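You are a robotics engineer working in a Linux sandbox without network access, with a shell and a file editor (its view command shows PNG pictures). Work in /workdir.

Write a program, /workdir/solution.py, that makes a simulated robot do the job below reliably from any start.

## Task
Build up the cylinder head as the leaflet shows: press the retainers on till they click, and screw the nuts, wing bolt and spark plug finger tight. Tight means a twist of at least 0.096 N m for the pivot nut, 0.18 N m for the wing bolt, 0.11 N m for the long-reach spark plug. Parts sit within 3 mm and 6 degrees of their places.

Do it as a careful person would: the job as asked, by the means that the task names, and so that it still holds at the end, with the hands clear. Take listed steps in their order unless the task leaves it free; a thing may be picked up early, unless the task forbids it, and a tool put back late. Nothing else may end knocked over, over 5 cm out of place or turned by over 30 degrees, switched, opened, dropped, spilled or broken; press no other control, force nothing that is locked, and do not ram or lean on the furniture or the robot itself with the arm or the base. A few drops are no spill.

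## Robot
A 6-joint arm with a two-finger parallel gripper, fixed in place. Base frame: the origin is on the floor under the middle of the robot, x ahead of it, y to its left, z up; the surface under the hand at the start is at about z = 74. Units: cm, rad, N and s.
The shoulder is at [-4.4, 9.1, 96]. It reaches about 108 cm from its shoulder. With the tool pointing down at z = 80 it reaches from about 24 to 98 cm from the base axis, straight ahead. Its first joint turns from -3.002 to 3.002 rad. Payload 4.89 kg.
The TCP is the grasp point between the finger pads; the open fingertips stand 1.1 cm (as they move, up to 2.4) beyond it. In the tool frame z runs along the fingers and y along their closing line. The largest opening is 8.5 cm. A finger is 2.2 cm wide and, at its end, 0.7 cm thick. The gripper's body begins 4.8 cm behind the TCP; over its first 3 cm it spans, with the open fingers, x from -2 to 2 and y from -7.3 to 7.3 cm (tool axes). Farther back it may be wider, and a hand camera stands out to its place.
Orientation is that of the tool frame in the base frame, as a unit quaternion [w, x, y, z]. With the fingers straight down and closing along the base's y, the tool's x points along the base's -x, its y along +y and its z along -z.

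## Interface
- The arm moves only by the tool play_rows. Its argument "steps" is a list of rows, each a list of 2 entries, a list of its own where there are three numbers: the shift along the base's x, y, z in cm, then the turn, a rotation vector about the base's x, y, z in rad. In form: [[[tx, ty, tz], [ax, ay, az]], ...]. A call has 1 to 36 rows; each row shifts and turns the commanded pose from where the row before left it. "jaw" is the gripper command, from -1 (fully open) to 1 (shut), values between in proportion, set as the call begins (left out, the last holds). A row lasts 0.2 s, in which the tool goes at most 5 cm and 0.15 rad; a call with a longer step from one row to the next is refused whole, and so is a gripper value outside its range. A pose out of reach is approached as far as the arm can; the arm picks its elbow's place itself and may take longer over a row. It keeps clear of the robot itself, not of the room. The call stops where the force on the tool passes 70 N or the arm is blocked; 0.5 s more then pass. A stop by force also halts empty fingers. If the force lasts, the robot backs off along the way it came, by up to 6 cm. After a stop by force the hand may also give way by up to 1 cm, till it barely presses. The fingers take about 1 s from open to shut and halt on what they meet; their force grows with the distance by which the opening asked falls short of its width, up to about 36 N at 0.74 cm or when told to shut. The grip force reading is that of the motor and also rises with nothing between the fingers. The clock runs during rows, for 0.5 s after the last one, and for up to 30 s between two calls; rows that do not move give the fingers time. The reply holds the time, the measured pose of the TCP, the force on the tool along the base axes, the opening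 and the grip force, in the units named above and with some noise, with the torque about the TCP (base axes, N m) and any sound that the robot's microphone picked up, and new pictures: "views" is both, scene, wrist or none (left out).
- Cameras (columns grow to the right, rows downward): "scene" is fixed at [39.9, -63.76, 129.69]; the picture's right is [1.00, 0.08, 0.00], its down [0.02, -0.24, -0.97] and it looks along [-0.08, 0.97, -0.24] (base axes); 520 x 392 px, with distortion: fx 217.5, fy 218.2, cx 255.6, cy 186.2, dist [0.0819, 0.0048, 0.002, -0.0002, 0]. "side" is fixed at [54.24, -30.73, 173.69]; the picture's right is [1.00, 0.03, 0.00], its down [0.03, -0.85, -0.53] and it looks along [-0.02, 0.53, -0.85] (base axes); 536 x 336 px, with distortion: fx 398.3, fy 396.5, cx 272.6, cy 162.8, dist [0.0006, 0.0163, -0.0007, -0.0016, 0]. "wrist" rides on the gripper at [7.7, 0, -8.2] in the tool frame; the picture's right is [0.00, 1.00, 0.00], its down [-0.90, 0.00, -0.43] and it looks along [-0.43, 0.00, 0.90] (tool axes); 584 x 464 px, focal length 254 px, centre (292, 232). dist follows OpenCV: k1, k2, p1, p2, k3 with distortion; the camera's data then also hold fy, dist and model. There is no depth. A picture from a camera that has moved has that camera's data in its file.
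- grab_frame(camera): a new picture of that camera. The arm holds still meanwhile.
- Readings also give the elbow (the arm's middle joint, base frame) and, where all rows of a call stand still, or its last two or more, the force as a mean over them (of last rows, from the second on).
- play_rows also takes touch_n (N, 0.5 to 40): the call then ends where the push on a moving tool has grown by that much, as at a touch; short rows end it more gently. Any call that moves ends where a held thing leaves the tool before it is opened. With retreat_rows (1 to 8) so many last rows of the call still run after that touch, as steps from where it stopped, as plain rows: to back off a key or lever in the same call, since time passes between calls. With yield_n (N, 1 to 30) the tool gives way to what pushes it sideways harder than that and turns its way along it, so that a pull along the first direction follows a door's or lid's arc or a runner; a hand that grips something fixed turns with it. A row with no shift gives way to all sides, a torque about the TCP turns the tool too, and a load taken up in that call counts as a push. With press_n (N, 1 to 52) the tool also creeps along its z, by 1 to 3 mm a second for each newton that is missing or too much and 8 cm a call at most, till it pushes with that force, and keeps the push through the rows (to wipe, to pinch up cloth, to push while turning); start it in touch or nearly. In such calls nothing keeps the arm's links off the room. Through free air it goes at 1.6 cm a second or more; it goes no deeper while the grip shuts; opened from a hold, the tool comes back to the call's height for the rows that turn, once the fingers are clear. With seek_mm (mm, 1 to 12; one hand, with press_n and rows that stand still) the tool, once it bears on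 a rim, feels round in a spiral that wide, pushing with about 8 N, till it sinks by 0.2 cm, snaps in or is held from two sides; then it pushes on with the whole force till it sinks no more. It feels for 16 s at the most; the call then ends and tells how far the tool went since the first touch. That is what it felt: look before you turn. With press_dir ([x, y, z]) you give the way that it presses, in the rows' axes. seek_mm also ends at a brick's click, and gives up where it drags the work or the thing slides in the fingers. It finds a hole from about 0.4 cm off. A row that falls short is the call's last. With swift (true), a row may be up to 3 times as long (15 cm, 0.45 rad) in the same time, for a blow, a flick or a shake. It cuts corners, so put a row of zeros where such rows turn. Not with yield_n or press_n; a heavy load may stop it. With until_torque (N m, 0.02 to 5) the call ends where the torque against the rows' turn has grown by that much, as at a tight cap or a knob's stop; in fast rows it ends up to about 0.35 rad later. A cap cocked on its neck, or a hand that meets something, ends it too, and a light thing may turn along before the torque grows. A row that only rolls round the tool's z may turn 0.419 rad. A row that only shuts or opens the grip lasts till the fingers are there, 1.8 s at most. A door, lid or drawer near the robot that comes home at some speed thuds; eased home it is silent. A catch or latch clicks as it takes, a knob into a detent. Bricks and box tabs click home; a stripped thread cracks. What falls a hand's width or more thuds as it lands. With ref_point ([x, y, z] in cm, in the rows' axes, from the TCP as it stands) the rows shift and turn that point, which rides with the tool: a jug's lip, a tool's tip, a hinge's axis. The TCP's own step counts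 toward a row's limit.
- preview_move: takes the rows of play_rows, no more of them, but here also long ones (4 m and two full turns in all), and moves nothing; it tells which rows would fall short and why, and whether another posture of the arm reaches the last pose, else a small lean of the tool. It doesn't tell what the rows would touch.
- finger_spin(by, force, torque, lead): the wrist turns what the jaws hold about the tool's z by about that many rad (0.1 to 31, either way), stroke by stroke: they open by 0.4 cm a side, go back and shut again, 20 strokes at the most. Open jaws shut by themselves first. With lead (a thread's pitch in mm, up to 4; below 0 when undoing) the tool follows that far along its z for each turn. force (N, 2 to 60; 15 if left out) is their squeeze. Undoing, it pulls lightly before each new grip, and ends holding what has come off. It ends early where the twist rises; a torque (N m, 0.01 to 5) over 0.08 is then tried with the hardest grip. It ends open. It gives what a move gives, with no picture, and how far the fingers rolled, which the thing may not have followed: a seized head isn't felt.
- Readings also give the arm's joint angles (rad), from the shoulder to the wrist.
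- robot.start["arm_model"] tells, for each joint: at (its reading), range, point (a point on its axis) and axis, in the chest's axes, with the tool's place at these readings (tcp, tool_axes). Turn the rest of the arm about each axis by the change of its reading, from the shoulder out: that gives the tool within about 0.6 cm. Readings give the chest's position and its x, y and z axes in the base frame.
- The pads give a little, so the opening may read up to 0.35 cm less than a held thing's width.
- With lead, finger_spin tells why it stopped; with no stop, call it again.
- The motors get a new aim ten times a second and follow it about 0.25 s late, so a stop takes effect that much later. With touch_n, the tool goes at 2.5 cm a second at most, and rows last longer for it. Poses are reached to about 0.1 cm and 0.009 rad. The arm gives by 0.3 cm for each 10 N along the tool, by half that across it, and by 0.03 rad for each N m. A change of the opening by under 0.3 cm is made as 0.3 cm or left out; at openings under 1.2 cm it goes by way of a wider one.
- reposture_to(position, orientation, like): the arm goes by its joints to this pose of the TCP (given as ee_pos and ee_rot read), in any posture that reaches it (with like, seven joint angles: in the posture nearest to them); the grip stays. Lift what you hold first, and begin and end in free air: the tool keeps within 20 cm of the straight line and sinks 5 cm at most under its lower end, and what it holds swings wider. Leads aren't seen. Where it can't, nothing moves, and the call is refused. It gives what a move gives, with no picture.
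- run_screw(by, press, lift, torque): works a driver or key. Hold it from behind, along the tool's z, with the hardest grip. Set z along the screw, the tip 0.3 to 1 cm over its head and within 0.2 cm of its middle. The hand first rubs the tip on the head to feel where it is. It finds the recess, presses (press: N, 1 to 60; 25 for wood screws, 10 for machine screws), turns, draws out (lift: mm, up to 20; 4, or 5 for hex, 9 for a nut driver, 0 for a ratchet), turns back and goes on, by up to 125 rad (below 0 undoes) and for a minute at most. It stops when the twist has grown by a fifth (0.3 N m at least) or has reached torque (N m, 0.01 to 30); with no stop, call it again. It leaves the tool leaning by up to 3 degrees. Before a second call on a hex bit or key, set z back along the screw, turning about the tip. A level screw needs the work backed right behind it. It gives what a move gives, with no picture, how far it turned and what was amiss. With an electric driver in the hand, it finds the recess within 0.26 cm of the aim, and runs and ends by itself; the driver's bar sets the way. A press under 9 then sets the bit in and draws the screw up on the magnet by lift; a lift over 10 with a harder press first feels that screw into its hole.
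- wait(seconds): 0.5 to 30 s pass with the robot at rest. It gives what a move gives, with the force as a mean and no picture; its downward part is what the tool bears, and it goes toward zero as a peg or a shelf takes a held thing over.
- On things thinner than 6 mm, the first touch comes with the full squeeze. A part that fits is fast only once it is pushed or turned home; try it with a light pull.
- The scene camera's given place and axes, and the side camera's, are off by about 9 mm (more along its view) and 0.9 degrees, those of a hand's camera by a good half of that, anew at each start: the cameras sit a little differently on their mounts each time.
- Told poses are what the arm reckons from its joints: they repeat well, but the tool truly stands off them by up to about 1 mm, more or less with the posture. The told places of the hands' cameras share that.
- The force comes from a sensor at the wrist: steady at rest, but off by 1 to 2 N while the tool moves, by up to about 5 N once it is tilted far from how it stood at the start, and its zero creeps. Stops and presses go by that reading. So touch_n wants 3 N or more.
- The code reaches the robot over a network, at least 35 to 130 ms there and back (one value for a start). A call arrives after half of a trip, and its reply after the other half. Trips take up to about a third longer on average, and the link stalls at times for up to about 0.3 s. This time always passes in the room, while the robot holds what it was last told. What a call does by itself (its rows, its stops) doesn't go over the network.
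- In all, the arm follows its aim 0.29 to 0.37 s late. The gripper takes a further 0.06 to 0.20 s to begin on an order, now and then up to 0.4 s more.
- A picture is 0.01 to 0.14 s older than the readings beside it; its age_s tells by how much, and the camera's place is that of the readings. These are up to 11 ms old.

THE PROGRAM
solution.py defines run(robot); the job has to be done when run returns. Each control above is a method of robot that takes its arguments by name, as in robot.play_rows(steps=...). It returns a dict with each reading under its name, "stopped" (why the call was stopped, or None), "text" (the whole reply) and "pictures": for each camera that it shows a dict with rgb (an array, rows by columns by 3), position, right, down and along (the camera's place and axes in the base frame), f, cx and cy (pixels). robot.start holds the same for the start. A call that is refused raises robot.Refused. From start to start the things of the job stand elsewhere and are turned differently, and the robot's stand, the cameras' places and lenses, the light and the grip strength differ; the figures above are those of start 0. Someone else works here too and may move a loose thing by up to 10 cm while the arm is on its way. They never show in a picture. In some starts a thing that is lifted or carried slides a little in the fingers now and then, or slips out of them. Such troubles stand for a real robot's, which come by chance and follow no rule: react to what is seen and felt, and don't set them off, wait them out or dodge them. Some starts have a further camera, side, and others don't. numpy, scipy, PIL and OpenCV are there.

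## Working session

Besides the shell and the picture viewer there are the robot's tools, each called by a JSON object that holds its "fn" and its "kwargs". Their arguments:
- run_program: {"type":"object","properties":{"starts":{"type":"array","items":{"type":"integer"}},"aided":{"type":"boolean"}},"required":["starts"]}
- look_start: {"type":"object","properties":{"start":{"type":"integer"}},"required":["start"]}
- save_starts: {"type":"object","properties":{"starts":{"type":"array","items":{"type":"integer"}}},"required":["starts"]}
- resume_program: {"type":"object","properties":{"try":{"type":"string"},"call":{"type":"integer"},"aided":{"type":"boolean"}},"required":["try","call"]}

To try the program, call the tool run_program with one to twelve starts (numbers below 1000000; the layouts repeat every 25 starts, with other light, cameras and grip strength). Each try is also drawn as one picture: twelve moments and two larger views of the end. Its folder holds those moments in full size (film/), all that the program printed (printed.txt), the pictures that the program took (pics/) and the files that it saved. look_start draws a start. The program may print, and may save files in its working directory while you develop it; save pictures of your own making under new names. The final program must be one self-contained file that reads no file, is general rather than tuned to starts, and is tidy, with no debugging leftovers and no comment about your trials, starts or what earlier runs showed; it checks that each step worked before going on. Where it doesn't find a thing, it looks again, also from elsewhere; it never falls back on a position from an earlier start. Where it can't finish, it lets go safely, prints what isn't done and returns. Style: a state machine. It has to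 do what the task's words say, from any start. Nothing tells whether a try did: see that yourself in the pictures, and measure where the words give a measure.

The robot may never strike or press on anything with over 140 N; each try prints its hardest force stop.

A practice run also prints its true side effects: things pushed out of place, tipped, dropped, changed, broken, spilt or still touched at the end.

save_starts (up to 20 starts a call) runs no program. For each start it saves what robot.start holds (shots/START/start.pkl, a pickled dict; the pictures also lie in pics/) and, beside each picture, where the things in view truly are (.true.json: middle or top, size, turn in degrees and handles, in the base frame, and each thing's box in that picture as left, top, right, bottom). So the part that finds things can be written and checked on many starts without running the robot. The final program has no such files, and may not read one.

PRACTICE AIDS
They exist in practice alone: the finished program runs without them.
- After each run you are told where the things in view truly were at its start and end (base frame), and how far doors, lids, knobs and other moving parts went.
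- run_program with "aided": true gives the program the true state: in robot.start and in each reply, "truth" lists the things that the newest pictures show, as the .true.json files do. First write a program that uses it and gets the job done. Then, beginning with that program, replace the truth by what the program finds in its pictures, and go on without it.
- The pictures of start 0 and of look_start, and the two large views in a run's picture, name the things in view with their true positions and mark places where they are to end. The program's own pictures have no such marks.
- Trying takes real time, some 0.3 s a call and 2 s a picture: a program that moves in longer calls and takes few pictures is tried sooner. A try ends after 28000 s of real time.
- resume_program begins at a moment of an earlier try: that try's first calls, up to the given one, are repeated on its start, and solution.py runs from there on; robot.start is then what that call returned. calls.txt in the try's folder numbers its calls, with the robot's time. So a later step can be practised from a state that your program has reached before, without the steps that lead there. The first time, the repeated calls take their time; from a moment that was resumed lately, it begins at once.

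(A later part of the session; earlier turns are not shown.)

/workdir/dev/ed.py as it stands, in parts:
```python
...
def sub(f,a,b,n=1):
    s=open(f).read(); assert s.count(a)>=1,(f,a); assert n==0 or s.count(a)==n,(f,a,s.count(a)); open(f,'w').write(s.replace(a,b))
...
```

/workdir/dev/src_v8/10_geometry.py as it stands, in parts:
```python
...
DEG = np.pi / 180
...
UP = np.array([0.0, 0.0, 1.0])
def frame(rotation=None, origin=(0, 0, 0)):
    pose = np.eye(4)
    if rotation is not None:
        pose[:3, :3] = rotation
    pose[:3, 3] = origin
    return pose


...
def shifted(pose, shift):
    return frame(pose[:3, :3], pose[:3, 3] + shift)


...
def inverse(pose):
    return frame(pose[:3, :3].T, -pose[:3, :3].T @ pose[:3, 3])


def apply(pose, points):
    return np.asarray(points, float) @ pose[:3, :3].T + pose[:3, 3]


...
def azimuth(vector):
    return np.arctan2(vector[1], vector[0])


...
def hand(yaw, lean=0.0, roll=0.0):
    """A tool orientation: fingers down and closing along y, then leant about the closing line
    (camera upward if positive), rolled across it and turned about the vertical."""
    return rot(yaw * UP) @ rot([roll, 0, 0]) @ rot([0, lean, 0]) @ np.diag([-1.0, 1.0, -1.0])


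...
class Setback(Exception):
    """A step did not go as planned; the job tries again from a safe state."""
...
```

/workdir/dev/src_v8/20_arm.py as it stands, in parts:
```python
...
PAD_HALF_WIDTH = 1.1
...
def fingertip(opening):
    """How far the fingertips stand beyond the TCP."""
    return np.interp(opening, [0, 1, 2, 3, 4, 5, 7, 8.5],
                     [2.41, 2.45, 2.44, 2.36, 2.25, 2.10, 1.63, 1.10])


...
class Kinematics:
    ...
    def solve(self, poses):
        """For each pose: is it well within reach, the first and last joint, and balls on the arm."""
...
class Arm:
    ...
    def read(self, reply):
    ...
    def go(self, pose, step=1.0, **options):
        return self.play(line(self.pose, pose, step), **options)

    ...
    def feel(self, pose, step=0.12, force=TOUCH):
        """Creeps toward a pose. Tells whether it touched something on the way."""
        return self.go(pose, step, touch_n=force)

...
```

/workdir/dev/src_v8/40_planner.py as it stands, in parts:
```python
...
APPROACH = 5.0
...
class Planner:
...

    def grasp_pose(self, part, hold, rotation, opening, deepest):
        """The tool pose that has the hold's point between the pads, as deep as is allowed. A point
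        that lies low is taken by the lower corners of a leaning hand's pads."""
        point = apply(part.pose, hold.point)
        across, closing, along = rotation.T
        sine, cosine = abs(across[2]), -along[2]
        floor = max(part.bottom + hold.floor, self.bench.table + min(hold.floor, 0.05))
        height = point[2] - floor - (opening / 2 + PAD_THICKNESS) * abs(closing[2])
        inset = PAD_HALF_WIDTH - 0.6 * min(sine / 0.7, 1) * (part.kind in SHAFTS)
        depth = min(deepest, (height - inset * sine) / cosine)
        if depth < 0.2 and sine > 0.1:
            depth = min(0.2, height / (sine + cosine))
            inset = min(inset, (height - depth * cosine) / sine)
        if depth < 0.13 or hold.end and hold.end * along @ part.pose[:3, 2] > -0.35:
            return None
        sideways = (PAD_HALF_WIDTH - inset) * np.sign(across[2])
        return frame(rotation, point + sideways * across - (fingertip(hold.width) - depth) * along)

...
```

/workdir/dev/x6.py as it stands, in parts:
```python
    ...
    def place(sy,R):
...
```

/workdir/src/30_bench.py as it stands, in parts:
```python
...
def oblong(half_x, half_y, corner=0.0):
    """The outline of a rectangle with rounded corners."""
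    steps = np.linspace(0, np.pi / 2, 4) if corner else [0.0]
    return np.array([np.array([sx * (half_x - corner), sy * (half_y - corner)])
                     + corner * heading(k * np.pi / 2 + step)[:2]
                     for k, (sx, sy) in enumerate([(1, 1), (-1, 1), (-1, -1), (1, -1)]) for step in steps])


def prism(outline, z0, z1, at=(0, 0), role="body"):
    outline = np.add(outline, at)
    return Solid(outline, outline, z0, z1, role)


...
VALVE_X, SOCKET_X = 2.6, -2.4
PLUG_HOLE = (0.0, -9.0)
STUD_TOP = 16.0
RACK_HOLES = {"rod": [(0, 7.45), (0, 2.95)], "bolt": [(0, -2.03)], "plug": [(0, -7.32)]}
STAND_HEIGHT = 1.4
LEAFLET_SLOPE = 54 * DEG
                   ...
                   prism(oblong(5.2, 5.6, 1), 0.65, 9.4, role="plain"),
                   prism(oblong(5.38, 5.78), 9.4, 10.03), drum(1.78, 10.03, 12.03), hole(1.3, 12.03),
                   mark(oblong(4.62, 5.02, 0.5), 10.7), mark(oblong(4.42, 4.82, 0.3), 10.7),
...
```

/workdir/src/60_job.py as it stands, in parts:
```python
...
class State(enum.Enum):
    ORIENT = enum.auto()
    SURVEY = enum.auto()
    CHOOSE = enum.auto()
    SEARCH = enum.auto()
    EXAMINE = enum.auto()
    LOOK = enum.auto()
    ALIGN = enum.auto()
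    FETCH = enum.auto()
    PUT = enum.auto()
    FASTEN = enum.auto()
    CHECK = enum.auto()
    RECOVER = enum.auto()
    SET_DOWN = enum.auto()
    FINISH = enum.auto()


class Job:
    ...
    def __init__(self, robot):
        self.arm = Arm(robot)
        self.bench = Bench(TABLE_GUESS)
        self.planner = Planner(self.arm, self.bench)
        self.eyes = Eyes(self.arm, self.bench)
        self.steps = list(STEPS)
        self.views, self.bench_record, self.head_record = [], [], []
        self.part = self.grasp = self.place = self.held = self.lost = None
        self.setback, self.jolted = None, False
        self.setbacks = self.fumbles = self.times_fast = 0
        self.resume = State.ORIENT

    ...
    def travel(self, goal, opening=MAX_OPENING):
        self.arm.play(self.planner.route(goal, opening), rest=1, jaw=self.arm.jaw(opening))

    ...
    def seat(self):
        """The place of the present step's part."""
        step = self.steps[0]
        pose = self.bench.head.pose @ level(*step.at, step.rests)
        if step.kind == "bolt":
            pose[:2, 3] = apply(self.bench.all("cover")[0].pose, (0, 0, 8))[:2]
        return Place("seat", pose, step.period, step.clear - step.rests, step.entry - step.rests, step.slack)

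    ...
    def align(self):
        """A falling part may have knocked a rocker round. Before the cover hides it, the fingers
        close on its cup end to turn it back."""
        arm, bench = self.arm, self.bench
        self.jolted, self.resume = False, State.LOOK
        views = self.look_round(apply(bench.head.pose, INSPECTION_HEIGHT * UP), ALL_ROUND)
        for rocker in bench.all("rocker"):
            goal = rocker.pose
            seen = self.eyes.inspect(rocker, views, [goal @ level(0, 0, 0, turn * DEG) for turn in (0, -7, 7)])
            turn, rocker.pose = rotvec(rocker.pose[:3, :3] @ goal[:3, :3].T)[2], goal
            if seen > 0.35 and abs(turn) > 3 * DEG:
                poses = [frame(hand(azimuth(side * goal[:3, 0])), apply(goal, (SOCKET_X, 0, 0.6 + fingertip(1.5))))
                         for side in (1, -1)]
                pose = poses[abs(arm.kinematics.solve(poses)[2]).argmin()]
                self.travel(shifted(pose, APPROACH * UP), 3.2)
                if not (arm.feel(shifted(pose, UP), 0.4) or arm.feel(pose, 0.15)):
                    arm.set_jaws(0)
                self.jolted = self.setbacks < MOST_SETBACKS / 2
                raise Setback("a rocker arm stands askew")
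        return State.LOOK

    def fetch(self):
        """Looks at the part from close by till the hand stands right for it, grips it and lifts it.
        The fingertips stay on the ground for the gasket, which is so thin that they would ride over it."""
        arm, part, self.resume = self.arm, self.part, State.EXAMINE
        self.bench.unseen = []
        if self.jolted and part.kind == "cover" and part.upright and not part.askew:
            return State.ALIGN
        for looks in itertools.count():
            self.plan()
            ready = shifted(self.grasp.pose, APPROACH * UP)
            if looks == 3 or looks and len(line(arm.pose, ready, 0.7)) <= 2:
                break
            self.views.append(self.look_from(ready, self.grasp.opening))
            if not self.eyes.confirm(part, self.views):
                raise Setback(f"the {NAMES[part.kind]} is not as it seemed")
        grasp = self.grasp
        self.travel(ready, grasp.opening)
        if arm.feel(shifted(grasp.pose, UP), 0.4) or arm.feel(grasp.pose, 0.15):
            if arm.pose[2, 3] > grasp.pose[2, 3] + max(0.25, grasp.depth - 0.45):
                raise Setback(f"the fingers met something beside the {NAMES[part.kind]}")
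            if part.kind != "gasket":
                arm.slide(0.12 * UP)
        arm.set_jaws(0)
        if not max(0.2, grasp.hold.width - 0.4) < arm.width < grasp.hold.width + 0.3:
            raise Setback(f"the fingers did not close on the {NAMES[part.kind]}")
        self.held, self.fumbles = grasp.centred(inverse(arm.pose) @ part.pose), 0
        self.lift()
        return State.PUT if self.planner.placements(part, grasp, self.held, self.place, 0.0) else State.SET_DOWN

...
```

```bash
cd /workdir && cp -r src dev/src_v9 && python - <<'EOF'
exec(open('dev/ed.py').read())
f='src/60_job.py'
sub(f,"""    ALIGN = enum.auto()
""","""    ALIGN = enum.auto()
    NUDGE = enum.auto()
""")
sub(f,"self.setbacks = self.fumbles = self.times_fast = 0","self.setbacks = self.fumbles = self.times_fast = self.nudges = 0")
sub(f,"""                poses = [frame(hand(azimuth(side * goal[:3, 0])), apply(goal, (SOCKET_X, 0, 0.6 + fingertip(1.5))))
                         for side in (1, -1)]
                pose = poses[abs(arm.kinematics.solve(poses)[2]).argmin()]
""","""                pose = self.planner.upright_hand(apply(goal, (SOCKET_X, 0, 0.6)), goal[:3, 0], 1.5)
""")
sub(f,"""    def fetch(self):
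""",'''    def nudge(self):
        """The gasket lies on the head's lip, where the fingers hardly get round it. They push it in
        from all sides till they meet the flange, so that it drops into its place."""
        arm, part, head = self.arm, self.part, self.bench.head.pose
        self.nudges += 1
        sides = [(sign * head[:3, axis], half) for axis, half in enumerate(FLANGE) for sign in (1, -1)]
        for outward, half in sorted(sides, key=lambda side: side[0] @ (head[:3, 3] - part.middle)):
            tips = apply(head, 9.65 * UP) + (half + PAD_HALF_WIDTH - 0.1) * outward
            flush = self.planner.upright_hand(tips, outward, 5.5)
            outside = shifted(flush, 2.8 * outward)
            self.travel(shifted(outside, APPROACH * UP), 5.5)
            if arm.feel(outside, 0.25):
                raise Setback("the fingers met something beside the cylinder head")
            arm.feel(flush)
            arm.go(outside)
        part.pose, part.askew = self.seat().pose, False
        return State.CHECK

    def fetch(self):
''')
sub(f,"""            return State.ALIGN
        for looks""","""            return State.ALIGN
        offset = inverse(self.seat().pose) @ part.pose
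        if (part.kind == "gasket" and self.nudges < 4 and np.linalg.norm(offset[:3, 3]) < 2.2
                and abs(offset.diagonal()).min() > np.cos(15 * DEG)):
            return State.NUDGE
        for looks""")
f='src/40_planner.py'
sub(f,"""    def grasp_pose(self,""",'''    def upright_hand(self, tips, facing, opening):
        """A tool pose with the fingertips straight down at a point and their closing line across a
        direction, whichever way round suits the wrist."""
        poses = [frame(hand(azimuth(side * facing)), tips + fingertip(opening) * UP) for side in (1, -1)]
        return poses[abs(self.kinematics.solve(poses)[2]).argmin()]

    def grasp_pose(self,''')
f='src/30_bench.py'
sub(f,"STUD_TOP = 16.0\n","STUD_TOP = 16.0\nFLANGE = (5.38, 5.78)\n")
sub(f,"prism(oblong(5.38, 5.78), 9.4, 10.03)","prism(oblong(*FLANGE), 9.4, 10.03)")
EOF
dev/build.sh gasket gasket 1 0.97 4; cat dev/st.sh
```

```text
2601 solution.py
#!/bin/bash
# st.sh run... : short story without repeats
for r in "$@"; do echo "--- $r"; awk '/^(DROP|NOTE)/{on=1} on&&/^(DROP|NOTE|STOCK|PLAN|INS |GIVEUP|INSP|CONF .* False|ASKEW|IDENT|Traceback|.*Error)/{print} /^INSP/{on=0}' /workdir/runs/*$r/log.txt | grep -v "heard: thud\|NOTE search" | sed 's/ cpu [0-9.]*//; s/ open [0-9.]*//; s/ MISSING//; s/ rot(.*//; s/ calls//; s/\(\.[0-9]\)[0-9]/\1/g; s/the //g; s/cover gasket\|gasket//g; s/err (-\?0.[01],-\?0.[01],-\?0.[01])//; s/NOTE //; s/  */ /g' | awk '{k=$0; gsub(/[-0-9.#]/,"",k); if(c[k]++<2) print}' | cut -c1-${W:-90} | tr '\n' '|' | sed 's/|DROP/\nDROP/g'; echo; done
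```

{"fn": "run_program", "kwargs": {"starts": [1200,1202,1204,1207,1212,1213,1219,1223], "aided": true}}

```text
start 1200: the program ran to its end; ended at 1051 s after 350 calls; force stops 0; side effects: none; picture: runs/056_start1200/film.png
truly, at the start (base frame, cm): green valve spring middle [75.7, 4.5, 75.2], turned 123.0 degrees; push rod middle [75.0, 29.7, 79.2], turned -45.0 degrees; rocker arm middle [62.8, 48.8, 74.7], turned -51.0 degrees; green valve spring middle [35.9, 28.8, 75.2], turned -144.0 degrees; push rod middle [78.1, 26.5, 79.2], turned -45.0 degrees; rocker arm middle [68.6, 42.4, 74.7], turned 113.0 degrees; cork cover gasket middle [33.3, 50.0, 75.5], turned -46.0 degrees; red rocker cover middle [39.6, 67.1, 78.0], turned 28.0 degrees; spring retainer middle [66.8, 20.0, 74.5], turned -3.0 degrees; pivot nut middle [68.6, 26.3, 74.6], turned 177.0 degrees; spring retainer middle [65.8, 30.2, 74.5], turned -15.0 degrees; pivot nut middle [72.4, 22.2, 74.6], turned -101.0 degrees; wing bolt middle [90.0, 22.8, 74.7], turned 177.0 degrees; long-reach spark plug middle [81.7, 6.2, 75.0], turned -138.0 degrees
truly, at the end (base frame, cm): green valve spring middle [75.7, 4.5, 75.2], turned 123.0 degrees; push rod middle [75.0, 29.7, 79.2], turned -45.0 degrees; rocker arm middle [62.8, 48.8, 74.7], turned -51.0 degrees; green valve spring middle [35.9, 28.8, 75.2], turned -144.0 degrees; push rod middle [78.1, 26.5, 79.2], turned -45.0 degrees; rocker arm middle [68.6, 42.4, 74.7], turned 113.0 degrees; cork cover gasket middle [53.7, 39.6, 84.1], turned -45.0 degrees; red rocker cover middle [39.6, 67.1, 78.0], turned 28.0 degrees; spring retainer middle [66.8, 20.0, 74.5], turned -3.0 degrees; pivot nut middle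 [68.6, 26.3, 74.6], turned 177.0 degrees; spring retainer middle [65.8, 30.2, 74.5], turned -15.0 degrees; pivot nut middle [72.4, 22.2, 74.6], turned -101.0 degrees; wing bolt middle [90.0, 22.8, 74.7], turned 177.0 degrees; long-reach spark plug middle [81.7, 6.2, 75.0], turned -138.0 degrees; cylinder head leaflet middle [76.7, 57.1, 87.3], turned -45.0 degrees
left 0 calls 350 cpu 140 rss 363 |

start 1202: the program ran to its end; ended at 490 s after 157 calls; force stops 0; side effects: none; picture: runs/056_start1202/film.png
truly, at the start (base frame, cm): green valve spring middle [79.4, -42.8, 75.2], turned 48.0 degrees; push rod middle [69.0, -27.0, 79.2], turned -90.0 degrees; rocker arm middle [45.3, -17.0, 74.7], turned 118.0 degrees; green valve spring middle [73.1, -4.9, 75.2], turned -130.0 degrees; push rod middle [69.0, -31.5, 79.2], turned -90.0 degrees; rocker arm middle [61.2, -24.1, 74.7], turned 93.0 degrees; cork cover gasket middle [54.0, 16.0, 75.5], turned -90.0 degrees; red rocker cover middle [76.7, 23.7, 78.0], turned 103.0 degrees; spring retainer middle [53.5, -22.1, 74.5], turned 133.0 degrees; pivot nut middle [51.0, -31.8, 74.6], turned -88.0 degrees; spring retainer middle [58.0, -38.2, 74.5], turned -149.0 degrees; pivot nut middle [36.8, -19.3, 74.6], turned 73.0 degrees; wing bolt middle [57.9, -59.2, 74.7], turned -139.0 degrees; long-reach spark plug middle [46.1, -46.0, 75.0], turned -77.0 degrees
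truly, at the end (base frame, cm): green valve spring middle [79.4, -42.8, 75.2], turned 48.0 degrees; push rod middle [69.0, -27.0, 79.2], turned -90.0 degrees; rocker arm middle [45.3, -17.0, 74.7], turned 118.0 degrees; green valve spring middle [73.1, -4.9, 75.2], turned -130.0 degrees; push rod middle [69.0, -31.5, 79.2], turned -90.0 degrees; rocker arm middle [61.2, -24.1, 74.7], turned 93.0 degrees; cork cover gasket middle [61.0, -5.0, 84.1], turned 90.0 degrees; red rocker cover middle [76.7, 23.7, 78.0], turned 103.0 degrees; spring retainer middle [53.5, -22.1, 74.5], turned 133.0 degrees; pivot nut middle [51.0, -31.8, 74.6], turned -88.0 degrees; spring retainer middle [58.0, -38.2, 74.5], turned -149.0 degrees; pivot nut middle [36.8, -19.3, 74.6], turned 73.0 degrees; wing bolt middle [57.9, -59.2, 74.7], turned -139.0 degrees; long-reach spark plug middle [46.1, -46.0, 75.0], turned -77.0 degrees; cylinder head leaflet middle [88.5, -10.0, 87.3], turned -85.0 degrees
left 0 calls 157 cpu 71 rss 356 |

start 1204: the program ran to its end; ended at 503 s after 158 calls; force stops 0; side effects: none; picture: runs/056_start1204/film.png
truly, at the start (base frame, cm): green valve spring middle [50.0, 64.5, 75.2], turned 147.0 degrees; push rod middle [64.3, 40.3, 79.2], turned -45.0 degrees; rocker arm middle [68.2, 21.9, 74.7], turned 65.0 degrees; green valve spring middle [59.9, 46.2, 75.2], turned 112.0 degrees; push rod middle [67.5, 37.1, 79.2], turned -45.0 degrees; rocker arm middle [41.3, 30.7, 74.7], turned -103.0 degrees; cork cover gasket middle [23.3, 60.1, 75.5], turned -45.0 degrees; red rocker cover middle [35.4, 69.7, 78.0], turned 25.0 degrees; spring retainer middle [51.9, 25.4, 74.5], turned -97.0 degrees; pivot nut middle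 [70.0, 14.6, 74.6], turned -90.0 degrees; spring retainer middle [62.6, 27.5, 74.5], turned -71.0 degrees; pivot nut middle [80.1, 41.9, 74.6], turned -135.0 degrees; wing bolt middle [55.4, 36.6, 74.7], turned 125.0 degrees; long-reach spark plug middle [66.6, 32.6, 75.0], turned 35.0 degrees
truly, at the end (base frame, cm): green valve spring middle [50.0, 64.5, 75.2], turned 147.0 degrees; push rod middle [64.3, 40.3, 79.2], turned -45.0 degrees; rocker arm middle [68.2, 21.9, 74.7], turned 65.0 degrees; green valve spring middle [59.9, 46.2, 75.2], turned 112.0 degrees; push rod middle [67.5, 37.1, 79.2], turned -45.0 degrees; rocker arm middle [41.3, 30.7, 74.7], turned -103.0 degrees; cork cover gasket middle [43.2, 50.2, 84.1], turned 135.0 degrees; red rocker cover middle [35.4, 69.7, 78.0], turned 25.0 degrees; spring retainer middle [51.9, 25.4, 74.5], turned -97.0 degrees; pivot nut middle [70.0, 14.6, 74.6], turned -90.0 degrees; spring retainer middle [62.6, 27.5, 74.5], turned -71.0 degrees; pivot nut middle [80.1, 41.9, 74.6], turned -135.0 degrees; wing bolt middle [55.4, 36.6, 74.7], turned 125.0 degrees; long-reach spark plug middle [66.6, 32.6, 75.0], turned 35.0 degrees; cylinder head leaflet middle [65.7, 69.9, 87.3], turned -45.0 degrees
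left 0 calls 158 cpu 69 rss 353 |

start 1207: the program ran to its end; ended at 524 s after 168 calls; force stops 0; side effects: none; picture: runs/056_start1207/film.png
truly, at the start (base frame, cm): green valve spring middle [60.2, 37.8, 75.2], turned -6.0 degrees; push rod middle [75.0, 43.8, 79.2], turned -45.0 degrees; rocker arm middle [60.8, 63.6, 74.7], turned 72.0 degrees; green valve spring middle [64.7, 42.4, 75.2], turned -140.0 degrees; push rod middle [78.1, 40.7, 79.2], turned -45.0 degrees; rocker arm middle [72.5, 27.8, 74.7], turned -108.0 degrees; cork cover gasket middle [33.8, 63.9, 75.5], turned -41.0 degrees; red rocker cover middle [47.6, 71.6, 78.0], turned 169.0 degrees; spring retainer middle [45.3, 45.5, 74.5], turned 33.0 degrees; pivot nut middle [76.9, 54.7, 74.6], turned 174.0 degrees; spring retainer middle [70.5, 53.7, 74.5], turned -131.0 degrees; pivot nut middle [50.8, 41.2, 74.6], turned -9.0 degrees; wing bolt middle [53.7, 19.7, 74.7], turned -136.0 degrees; long-reach spark plug middle [55.9, 25.8, 75.0], turned 59.0 degrees
truly, at the end (base frame, cm): green valve spring middle [60.2, 37.8, 75.2], turned -6.0 degrees; push rod middle [75.0, 43.8, 79.2], turned -45.0 degrees; rocker arm middle [60.8, 63.6, 74.7], turned 72.0 degrees; green valve spring middle [64.7, 42.4, 75.2], turned -140.0 degrees; push rod middle [78.1, 40.7, 79.2], turned -45.0 degrees; rocker arm middle [72.5, 27.8, 74.7], turned -108.0 degrees; cork cover gasket middle [53.8, 53.8, 84.1], turned 135.0 degrees; red rocker cover middle [47.6, 71.6, 78.0], turned 169.0 degrees; spring retainer middle [45.3, 45.5, 74.5], turned 33.0 degrees; pivot nut middle [76.9, 54.7, 74.6], turned 174.0 degrees; spring retainer middle [70.5, 53.7, 74.5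], turned -131.0 degrees; pivot nut middle [50.8, 41.2, 74.6], turned -9.0 degrees; wing bolt middle [53.7, 19.7, 74.7], turned -136.0 degrees; long-reach spark plug middle [55.9, 25.8, 75.0], turned 59.0 degrees; cylinder head leaflet middle [76.3, 73.4, 87.3], turned -45.0 degrees
left 0 calls 168 cpu 79 rss 354 |

start 1212: the program ran to its end; ended at 491 s after 157 calls; force stops 0; side effects: none; picture: runs/056_start1212/film.png
truly, at the start (base frame, cm): green valve spring middle [70.6, 49.1, 75.2], turned 11.0 degrees; push rod middle [75.0, 36.8, 79.2], turned -45.0 degrees; rocker arm middle [82.2, 23.6, 74.7], turned 71.0 degrees; green valve spring middle [46.6, 39.3, 75.2], turned 139.0 degrees; push rod middle [78.1, 33.6, 79.2], turned -45.0 degrees; rocker arm middle [82.0, 12.1, 74.7], turned -3.0 degrees; cork cover gasket middle [34.2, 56.8, 75.5], turned -47.0 degrees; red rocker cover middle [38.4, 72.4, 78.0], turned 146.0 degrees; spring retainer middle [63.6, 53.5, 74.5], turned 115.0 degrees; pivot nut middle [77.5, 39.1, 74.6], turned -28.0 degrees; spring retainer middle [74.9, 5.2, 74.5], turned 16.0 degrees; pivot nut middle [85.5, 4.8, 74.6], turned 139.0 degrees; wing bolt middle [52.1, 24.0, 74.7], turned 90.0 degrees; long-reach spark plug middle [72.1, 23.6, 75.0], turned 14.0 degrees
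truly, at the end (base frame, cm): green valve spring middle [70.6, 49.1, 75.2], turned 11.0 degrees; push rod middle [75.0, 36.8, 79.2], turned -45.0 degrees; rocker arm middle [82.2, 23.6, 74.7], turned 71.0 degrees; green valve spring middle [46.6, 39.3, 75.2], turned 139.0 degrees; push rod middle [78.1, 33.6, 79.2], turned -45.0 degrees; rocker arm middle [82.0, 12.1, 74.7], turned -3.0 degrees; cork cover gasket middle [53.7, 46.6, 84.1], turned 135.0 degrees; red rocker cover middle [38.4, 72.4, 78.0], turned 146.0 degrees; spring retainer middle [63.6, 53.5, 74.5], turned 115.0 degrees; pivot nut middle [77.5, 39.1, 74.6], turned -28.0 degrees; spring retainer middle [74.9, 5.2, 74.5], turned 16.0 degrees; pivot nut middle [85.5, 4.8, 74.6], turned 139.0 degrees; wing bolt middle [52.1, 24.0, 74.7], turned 90.0 degrees; long-reach spark plug middle [72.1, 23.6, 75.0], turned 14.0 degrees; cylinder head leaflet middle [76.3, 66.4, 87.3], turned -45.0 degrees
left 0 calls 157 cpu 69 rss 338 |

start 1213: the program ran to its end; ended at 821 s after 273 calls; force stops 0; side effects: none; picture: runs/056_start1213/film.png
truly, at the start (base frame, cm): green valve spring middle [73.9, 16.1, 75.2], turned 147.0 degrees; push rod middle [82.0, 29.7, 79.2], turned -45.0 degrees; rocker arm middle [61.7, 56.6, 74.7], turned 26.0 degrees; green valve spring middle [53.8, 18.7, 75.2], turned -151.0 degrees; push rod middle [85.2, 26.5, 79.2], turned -45.0 degrees; rocker arm middle [60.2, 12.8, 74.7], turned 12.0 degrees; cork cover gasket middle [41.0, 49.5, 75.5], turned -45.0 degrees; red rocker cover middle [47.2, 28.4, 78.0], turned -99.0 degrees; spring retainer middle [86.2, -0.6, 74.5], turned -100.0 degrees; pivot nut middle [91.6, 27.0, 74.6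], turned 146.0 degrees; spring retainer middle [79.0, 5.0, 74.5], turned -25.0 degrees; pivot nut middle [85.7, 10.1, 74.6], turned -144.0 degrees; wing bolt middle [80.1, 39.2, 74.7], turned 1.0 degrees; long-reach spark plug middle [61.2, 22.8, 75.0], turned -172.0 degrees
truly, at the end (base frame, cm): green valve spring middle [73.9, 16.1, 75.2], turned 147.0 degrees; push rod middle [82.0, 29.7, 79.2], turned -45.0 degrees; rocker arm middle [61.7, 56.6, 74.7], turned 26.0 degrees; green valve spring middle [53.8, 18.7, 75.2], turned -151.0 degrees; push rod middle [85.2, 26.5, 79.2], turned -45.0 degrees; rocker arm middle [60.2, 12.8, 74.7], turned 12.0 degrees; cork cover gasket middle [60.8, 39.6, 84.1], turned 135.0 degrees; red rocker cover middle [47.2, 28.4, 78.0], turned -99.0 degrees; spring retainer middle [86.2, -0.6, 74.5], turned -100.0 degrees; pivot nut middle [91.6, 27.0, 74.6], turned 146.0 degrees; spring retainer middle [79.0, 5.0, 74.5], turned -25.0 degrees; pivot nut middle [85.7, 10.1, 74.6], turned -144.0 degrees; wing bolt middle [80.1, 39.2, 74.7], turned 1.0 degrees; long-reach spark plug middle [61.2, 22.8, 75.0], turned -172.0 degrees; cylinder head leaflet middle [83.3, 59.3, 87.3], turned -45.0 degrees
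left 0 calls 273 cpu 118 rss 362 |

start 1219: the program ran to its end; ended at 2322 s after 786 calls; force stops 0; side effects: none; picture: runs/056_start1219/film.png
truly, at the start (base frame, cm): green valve spring middle [68.6, -0.1, 75.2], turned -51.0 degrees; push rod middle [82.0, 29.7, 79.2], turned -45.0 degrees; rocker arm middle [48.1, 33.0, 74.7], turned -29.0 degrees; green valve spring middle [95.7, 23.9, 75.2], turned -167.0 degrees; push rod middle [85.2, 26.5, 79.2], turned -45.0 degrees; rocker arm middle [76.4, 21.5, 74.7], turned -154.0 degrees; cork cover gasket middle [40.7, 50.4, 75.5], turned -42.0 degrees; red rocker cover middle [53.7, 60.3, 78.0], turned -115.0 degrees; spring retainer middle [82.8, 9.8, 74.5], turned 120.0 degrees; pivot nut middle [91.4, 29.2, 74.6], turned -15.0 degrees; spring retainer middle [81.0, 17.0, 74.5], turned -59.0 degrees; pivot nut middle [68.9, 52.1, 74.6], turned 24.0 degrees; wing bolt middle [58.5, 10.8, 74.7], turned 42.0 degrees; long-reach spark plug middle [88.8, 14.0, 75.0], turned -130.0 degrees
truly, at the end (base frame, cm): green valve spring middle [68.6, -0.1, 75.2], turned -51.0 degrees; push rod middle [82.0, 29.7, 79.2], turned -45.0 degrees; rocker arm middle [48.1, 33.0, 74.7], turned -29.0 degrees; green valve spring middle [95.7, 23.9, 75.2], turned -167.0 degrees; push rod middle [85.2, 26.5, 79.2], turned -45.0 degrees; rocker arm middle [76.4, 21.5, 74.7], turned -154.0 degrees; cork cover gasket middle [60.9, 39.6, 84.1], turned -45.0 degrees; red rocker cover middle [53.7, 60.3, 78.0], turned -115.0 degrees; spring retainer middle [82.8, 9.8, 74.5], turned 120.0 degrees; pivot nut middle [91.4, 29.2, 74.6], turned -15.0 degrees; spring retainer middle [81.0, 17.0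, 74.5], turned -59.0 degrees; pivot nut middle [68.9, 52.1, 74.6], turned 24.0 degrees; wing bolt middle [58.5, 10.8, 74.7], turned 42.0 degrees; long-reach spark plug middle [88.8, 14.0, 75.0], turned -130.0 degrees; cylinder head leaflet middle [83.6, 58.5, 87.3], turned -45.0 degrees
left 0 calls 786 cpu 363 rss 384 |

start 1223: the program ran to its end; ended at 485 s after 156 calls; force stops 0; side effects: none; picture: runs/056_start1223/film.png
truly, at the start (base frame, cm): green valve spring middle [54.4, -58.4, 75.2], turned 120.0 degrees; push rod middle [69.0, -37.0, 79.2], turned -90.0 degrees; rocker arm middle [79.4, -54.2, 74.7], turned -78.0 degrees; green valve spring middle [59.0, -34.9, 75.2], turned 164.0 degrees; push rod middle [69.0, -41.5, 79.2], turned -90.0 degrees; rocker arm middle [53.8, -49.9, 74.7], turned -101.0 degrees; cork cover gasket middle [53.8, 5.7, 75.5], turned -84.0 degrees; red rocker cover middle [71.6, 11.4, 78.0], turned 24.0 degrees; spring retainer middle [53.4, -39.9, 74.5], turned -64.0 degrees; pivot nut middle [66.2, -31.0, 74.6], turned -132.0 degrees; spring retainer middle [41.2, -51.5, 74.5], turned 126.0 degrees; pivot nut middle [77.3, -27.5, 74.6], turned -65.0 degrees; wing bolt middle [44.8, -35.0, 74.7], turned -16.0 degrees; long-reach spark plug middle [73.1, -43.0, 75.0], turned -25.0 degrees
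truly, at the end (base frame, cm): green valve spring middle [54.4, -58.4, 75.2], turned 120.0 degrees; push rod middle [69.0, -37.0, 79.2], turned -90.0 degrees; rocker arm middle [79.4, -54.2, 74.7], turned -78.0 degrees; green valve spring middle [59.0, -34.9, 75.2], turned 164.0 degrees; push rod middle [69.0, -41.5, 79.2], turned -90.0 degrees; rocker arm middle [53.8, -49.9, 74.7], turned -101.0 degrees; cork cover gasket middle [61.0, -15.0, 84.1], turned -90.0 degrees; red rocker cover middle [71.6, 11.4, 78.0], turned 24.0 degrees; spring retainer middle [53.4, -39.9, 74.5], turned -64.0 degrees; pivot nut middle [66.2, -31.0, 74.6], turned -132.0 degrees; spring retainer middle [41.2, -51.5, 74.5], turned 126.0 degrees; pivot nut middle [77.3, -27.5, 74.6], turned -65.0 degrees; wing bolt middle [44.8, -35.0, 74.7], turned -16.0 degrees; long-reach spark plug middle [73.1, -43.0, 75.0], turned -25.0 degrees; cylinder head leaflet middle [90.9, -17.0, 87.3], turned -90.0 degrees
left 0 calls 156 cpu 66 rss 351 |
```

```bash
cd /workdir; for r in runs/056*; do echo "--- $r"; grep -E '^(DROP|== nudge|NOTE|INSP|IDENT|ASKEW|Traceback)' $r/log.txt | grep -v thud | cut -c1-130 | head -24; done; awk '/== nudge/{c++} c==1' runs/056_start1202/log.txt | head -22 | cut -c1-170
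```

```text
--- runs/056_start1200
NOTE fetch(gasket): the part slipped out of the fingers
NOTE search gasket
ASKEW 0.23 err (-0.54,-0.45,-0.01) tilt 0/0
IDENT #137 0.91  err (-0.02,0.02,0.05) tilt 0/0
DROP gasket 35/36 from (-0.02,0.01,18.01) lands [('(2.45,1.22,10.05)', 38)]
NOTE put(gasket): dropped
INSP gasket like 0.00 off(0.00,0.00,0.00) rot(0.00,0.00,0.00) err (-0.87,-2.59,0.16) tilt 0/38 truth [54.6, 42.2, 84.0] y146 t38
NOTE search gasket
ASKEW 0.73 err (0.01,-0.06,-0.21) tilt 38/38
IDENT #195 0.76 askew err (-0.02,-0.02,-0.10) tilt 37/38
NOTE fetch(gasket): the part slipped out of the fingers
NOTE search gasket
ASKEW 0.71 err (-0.03,0.03,-0.00) tilt 41/41
IDENT #242 0.77 askew err (-0.02,-0.04,-0.06) tilt 40/41
IDENT #266 0.88  err (-0.04,0.04,0.06) tilt 0/0
DROP gasket 16/17 from (-0.01,-0.01,18.02) lands [('(0.68,-0.84,11.05)', 7)]
NOTE put(gasket): dropped
INSP gasket like 0.00 off(0.00,0.00,0.00) rot(0.00,0.00,0.00) err (-1.07,0.11,-0.84) tilt 0/7 truth [54.8, 39.5, 85.0] y-47 t7
NOTE search gasket
ASKEW 0.75 err (0.03,0.09,-0.07) tilt 7/7
IDENT #325 0.84 askew err (-0.02,0.09,-0.22) tilt 6/7
== nudge #325 gasket cpu 139 rss 363
INSP gasket like 0.81 off(-0.05,-0.05,0.06) rot(0.35,0.20,0.21) err (0.03,-0.06,0.12) tilt 0/0 truth [53.7, 39.6, 84.1] y-45 t0
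--- runs/056_start1202
DROP gasket 36/37 from (-0.00,0.11,18.07) lands [('(-0.46,1.41,10.94)', 7)]
NOTE put(gasket): dropped
INSP gasket like 0.00 off(0.00,0.00,0.00) rot(0.00,0.00,0.00) err (0.46,-1.41,-0.74) tilt 0/7 truth [60.6, -3.6, 84.9] y88 t7
NOTE search gasket
ASKEW 0.83 err (-0.00,-0.01,0.03) tilt 7/7
IDENT #132 0.80 askew err (0.01,-0.02,0.05) tilt 6/7
== nudge #132 gasket cpu 71 rss 356
INSP gasket like 0.81 off(0.04,0.04,0.03) rot(0.08,0.22,0.07) err (0.10,0.02,0.09) tilt 0/0 truth [61.0, -5.0, 84.1] y90 t0
--- runs/056_start1204
DROP gasket 38/40 from (0.01,0.05,18.05) lands [('(0.59,-1.36,10.89)', 7)]
NOTE put(gasket): dropped
INSP gasket like 0.00 off(0.00,0.00,0.00) rot(0.00,0.00,0.00) err (-1.38,0.54,-0.73) tilt 0/7 truth [44.6, 49.8, 84.9] y132 t7
NOTE search gasket
ASKEW 0.69 err (0.12,0.12,0.10) tilt 7/7
IDENT #133 0.77 askew err (0.10,0.11,0.06) tilt 6/7
== nudge #133 gasket cpu 68 rss 353
INSP gasket like 0.75 off(0.09,-0.06,0.05) rot(-0.17,0.19,-0.07) err (0.13,0.16,0.12) tilt 0/0 truth [43.2, 50.2, 84.1] y135 t0
--- runs/056_start1207
DROP gasket 40/41 from (-0.10,0.01,18.01) lands [('(-1.38,-0.06,10.60)', 6)]
NOTE put(gasket): dropped
INSP gasket like 0.00 off(0.00,0.00,0.00) rot(0.00,0.00,0.00) err (0.94,1.02,-0.38) tilt 0/6 truth [52.7, 52.7, 84.6] y136 t6
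NOTE search gasket
ASKEW 0.81 err (-0.18,-0.02,-0.00) tilt 6/6
IDENT #143 0.76  err (-0.17,-0.01,-0.02) tilt 0/6
== nudge #143 gasket cpu 78 rss 354
INSP gasket like 0.77 off(0.04,-0.02,0.05) rot(0.46,0.82,0.80) err (-0.12,-0.07,0.17) tilt 1/0 truth [53.8, 53.8, 84.1] y135 t0
--- runs/056_start1212
DROP gasket 40/41 from (0.01,-0.06,18.09) lands [('(0.74,-1.55,11.02)', 7)]
NOTE put(gasket): dropped
INSP gasket like 0.00 off(0.00,0.00,0.00) rot(0.00,0.00,0.00) err (-1.62,0.57,-0.79) tilt 0/7 truth [55.3, 46.1, 84.9] y134 t7
NOTE search gasket
ASKEW 0.72 err (-0.09,0.05,-0.04) tilt 7/7
IDENT #132 0.80 askew err (-0.10,0.03,-0.10) tilt 6/7
== nudge #132 gasket cpu 68 rss 338
INSP gasket like 0.80 off(-0.04,-0.01,0.01) rot(0.16,0.23,-0.48) err (-0.04,0.04,0.02) tilt 0/0 truth [53.7, 46.6, 84.1] y135 t0
--- runs/056_start1213
DROP gasket 35/36 from (-0.00,-0.02,18.03) lands [('(-0.18,1.87,11.07)', 0)]
NOTE put(gasket): dropped
INSP gasket like 0.00 off(0.00,0.00,0.00) rot(0.00,0.00,0.00) err (1.44,-1.20,-0.85) tilt 0/0 truth [59.3, 40.8, 85.0] y118 t0
NOTE search gasket
ASKEW 0.76 err (-0.10,0.02,-0.00) tilt 0/0
IDENT #131 0.75  err (-0.10,0.02,0.02) tilt 0/0
DROP gasket 6/7 from (0.03,0.01,18.09) lands [('(-0.25,1.80,11.07)', 0)]
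NOTE put(gasket): dropped
INSP gasket like 0.00 off(0.00,0.00,0.00) rot(0.00,0.00,0.00) err (1.44,-1.10,-0.85) tilt 0/0 truth [59.3, 40.7, 85.0] y118 t0
NOTE search gasket
ASKEW 0.76 err (-0.04,0.01,-0.00) tilt 0/0
IDENT #189 0.75  err (-0.04,0.01,0.01) tilt 0/0
DROP gasket 8/9 from (0.02,-0.00,18.02) lands [('(-1.31,0.03,10.67)', 6)]
NOTE put(gasket): dropped
INSP gasket like 0.00 off(0.00,0.00,0.00) rot(0.00,0.00,0.00) err (0.94,0.90,-0.45) tilt 0/6 truth [59.8, 38.7, 84.6] y135 t6
NOTE search gasket
ASKEW 0.83 err (-0.05,-0.00,-0.09) tilt 6/6
IDENT #248 0.78  err (-0.05,-0.01,-0.08) tilt 0/6
== nudge #248 gasket cpu 118 rss 362
INSP gasket like 0.80 off(-0.08,0.02,-0.01) rot(0.31,0.04,0.08) err (-0.12,-0.04,0.04) tilt 0/0 truth [60.8, 39.6, 84.1] y135 t0
--- runs/056_start1219
DROP gasket 39/40 from (-0.02,-0.03,18.08) lands [('(2.30,1.22,9.95)', 40)]
NOTE put(gasket): dropped
INSP gasket like 0.00 off(0.00,0.00,0.00) rot(0.00,0.00,0.00) err (-0.77,-2.49,0.27) tilt 0/40 truth [61.6, 42.1, 83.9] y148 t40
NOTE search gasket
ASKEW 0.71 err (0.08,0.11,0.17) tilt 142/40
IDENT #134 0.77 askew err (0.07,-0.04,-0.05) tilt 39/40
NOTE fetch(gasket): the cover gasket is caught
IDENT #159 0.74 askew err (0.02,-0.03,-0.00) tilt 41/42
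NOTE fetch(gasket): the cover gasket is caught
IDENT #184 0.75 askew err (0.07,-0.06,-0.06) tilt 39/40
NOTE fetch(gasket): the cover gasket is caught
IDENT #212 0.75 askew err (0.01,-0.02,-0.02) tilt 40/41
IDENT #235 0.88  err (0.03,-0.01,0.04) tilt 0/0
DROP gasket 36/37 from (-0.01,-0.04,18.07) lands [('(-2.79,1.22,10.05)', 36)]
NOTE put(gasket): dropped
INSP gasket like 0.00 off(0.00,0.00,0.00) rot(0.00,0.00,0.00) err (2.83,1.11,0.17) tilt 0/36 truth [58.0, 38.5, 84.0] y-52 t36
NOTE search gasket
ASKEW 0.88 err (-0.09,-0.02,0.13) tilt 144/36
IDENT #295 0.80 askew err (0.09,-0.02,-0.06) tilt 35/36
NOTE fetch(gasket): the cover gasket is caught
IDENT #320 0.79 askew err (0.02,-0.02,-0.06) tilt 36/36
NOTE put(gasket): the part slipped out of the fingers
NOTE search gasket
ASKEW 0.86 err (0.03,0.04,0.07) tilt 146/33
--- runs/056_start1223
DROP gasket 17/18 from (0.02,0.01,18.00) lands [('(-0.39,-0.92,10.92)', 6)]
NOTE put(gasket): dropped
INSP gasket like 0.00 off(0.00,0.00,0.00) rot(0.00,0.00,0.00) err (0.39,0.92,-0.69) tilt 0/6 truth [60.6, -15.8, 84.9] y-85 t6
NOTE search gasket
ASKEW 0.84 err (0.03,0.10,0.24) tilt 174/6
IDENT #131 0.80 askew err (0.03,0.12,-0.04) tilt 6/6
== nudge #131 gasket cpu 65 rss 351
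INSP gasket like 0.79 off(-0.04,0.02,-0.03) rot(0.10,0.29,0.27) err (-0.04,0.14,0.08) tilt 0/0 truth [61.0, -15.0, 84.1] y-90 t0
== nudge #132 gasket cpu 71 rss 356
    #133 t407 n14 {'jaw': -0.2941176470588236} p(61.10,4.55,90.66) w5.52 f(0.20,-0.50,0.00) tq0.02 r1.41  
    #134 t412 n21 {'touch_n': 4.0} p(61.10,4.53,85.59) w5.52 f(0.00,-0.50,0.30) tq0.02 r1.41  
    #135 t417 n24 {'touch_n': 4.0} p(61.03,1.89,85.58) w5.52 f(1.20,2.50,0.20) tq0.11 r1.36  
    #136 t419 n3  p(61.09,4.48,85.59) w5.52 f(0.50,-0.80,-0.20) tq0.01 r1.41  
    #137 t423 n20 {'jaw': -0.2941176470588236} p(51.83,-5.00,90.57) w5.52 f(0.00,-0.20,0.10) tq0.01 r-0.41  
    #138 t428 n20 {'touch_n': 4.0} p(51.90,-5.03,85.55) w5.52 f(-0.20,-0.50,0.30) tq0.02 r-0.40  
    #139 t434 n24 {'touch_n': 4.0} p(54.49,-4.97,85.68) w5.52 f(-0.40,-0.60,0.50) tq0.03 r-0.38 stopped in row 24: the force on the tool chan 
    #140 t435 n3  p(51.93,-5.08,85.56) w5.52 f(0.80,-0.50,-0.10) tq0.01 r-0.41  
    #141 t438 n12 {'jaw': -0.2941176470588236} p(70.25,-4.96,90.55) w5.52 f(0.10,-0.30,0.40) tq0.03 r-0.28  
    #142 t443 n20 {'touch_n': 4.0} p(70.20,-5.03,85.61) w5.52 f(0.40,-0.30,0.40) tq0.03 r-0.29  
    #143 t448 n24 {'touch_n': 4.0} p(67.52,-5.04,85.54) w5.52 f(3.30,-0.40,0.00) tq0.04 r-0.30  
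    #144 t450 n3  p(70.17,-4.97,85.67) w5.52 f(-0.30,-0.50,0.10) tq0.01 r-0.29  
    #145 t454 n20 {'jaw': -0.2941176470588236} p(61.08,-14.64,90.59) w5.52 f(0.70,-0.20,0.10) tq0.02 r1.07  
    #146 t459 n20 {'touch_n': 4.0} p(61.03,-14.63,85.60) w5.52 f(0.70,-0.30,0.10) tq0.02 r1.07  
    #147 t465 n24 {'touch_n': 4.0} p(61.01,-11.92,85.58) w5.52 f(0.10,-0.80,0.60) tq0.03 r1.13 stopped in row 24: the force on the tool chan 
    #148 t466 n3  p(61.04,-14.56,85.54) w5.52 f(0.20,-0.50,0.00) tq0.02 r1.07  
== check #148 gasket cpu 71 rss 356
    #149 t470 n16 {'jaw': -1.0} p(61.11,-5.05,100.03) w8.52 f(0.00,-0.50,0.30) tq0.01 r2.35  
    #150 t471 n1 {'views': 'wrist'} p(61.11,-5.06,100.03) w8.52 f(0.19,-0.37,0.42) tq0.02 r2.35  
    #151 t476 n21 {'jaw': -1.0} p(61.06,-5.03,99.96) w8.52 f(0.80,-0.30,0.20) tq0.02 r0.79  
    #152 t477 n1 {'views': 'wrist'} p(61.06,-5.03,99.96) w8.52 f(0.67,-0.26,0.40) tq0.01 r0.79  
```

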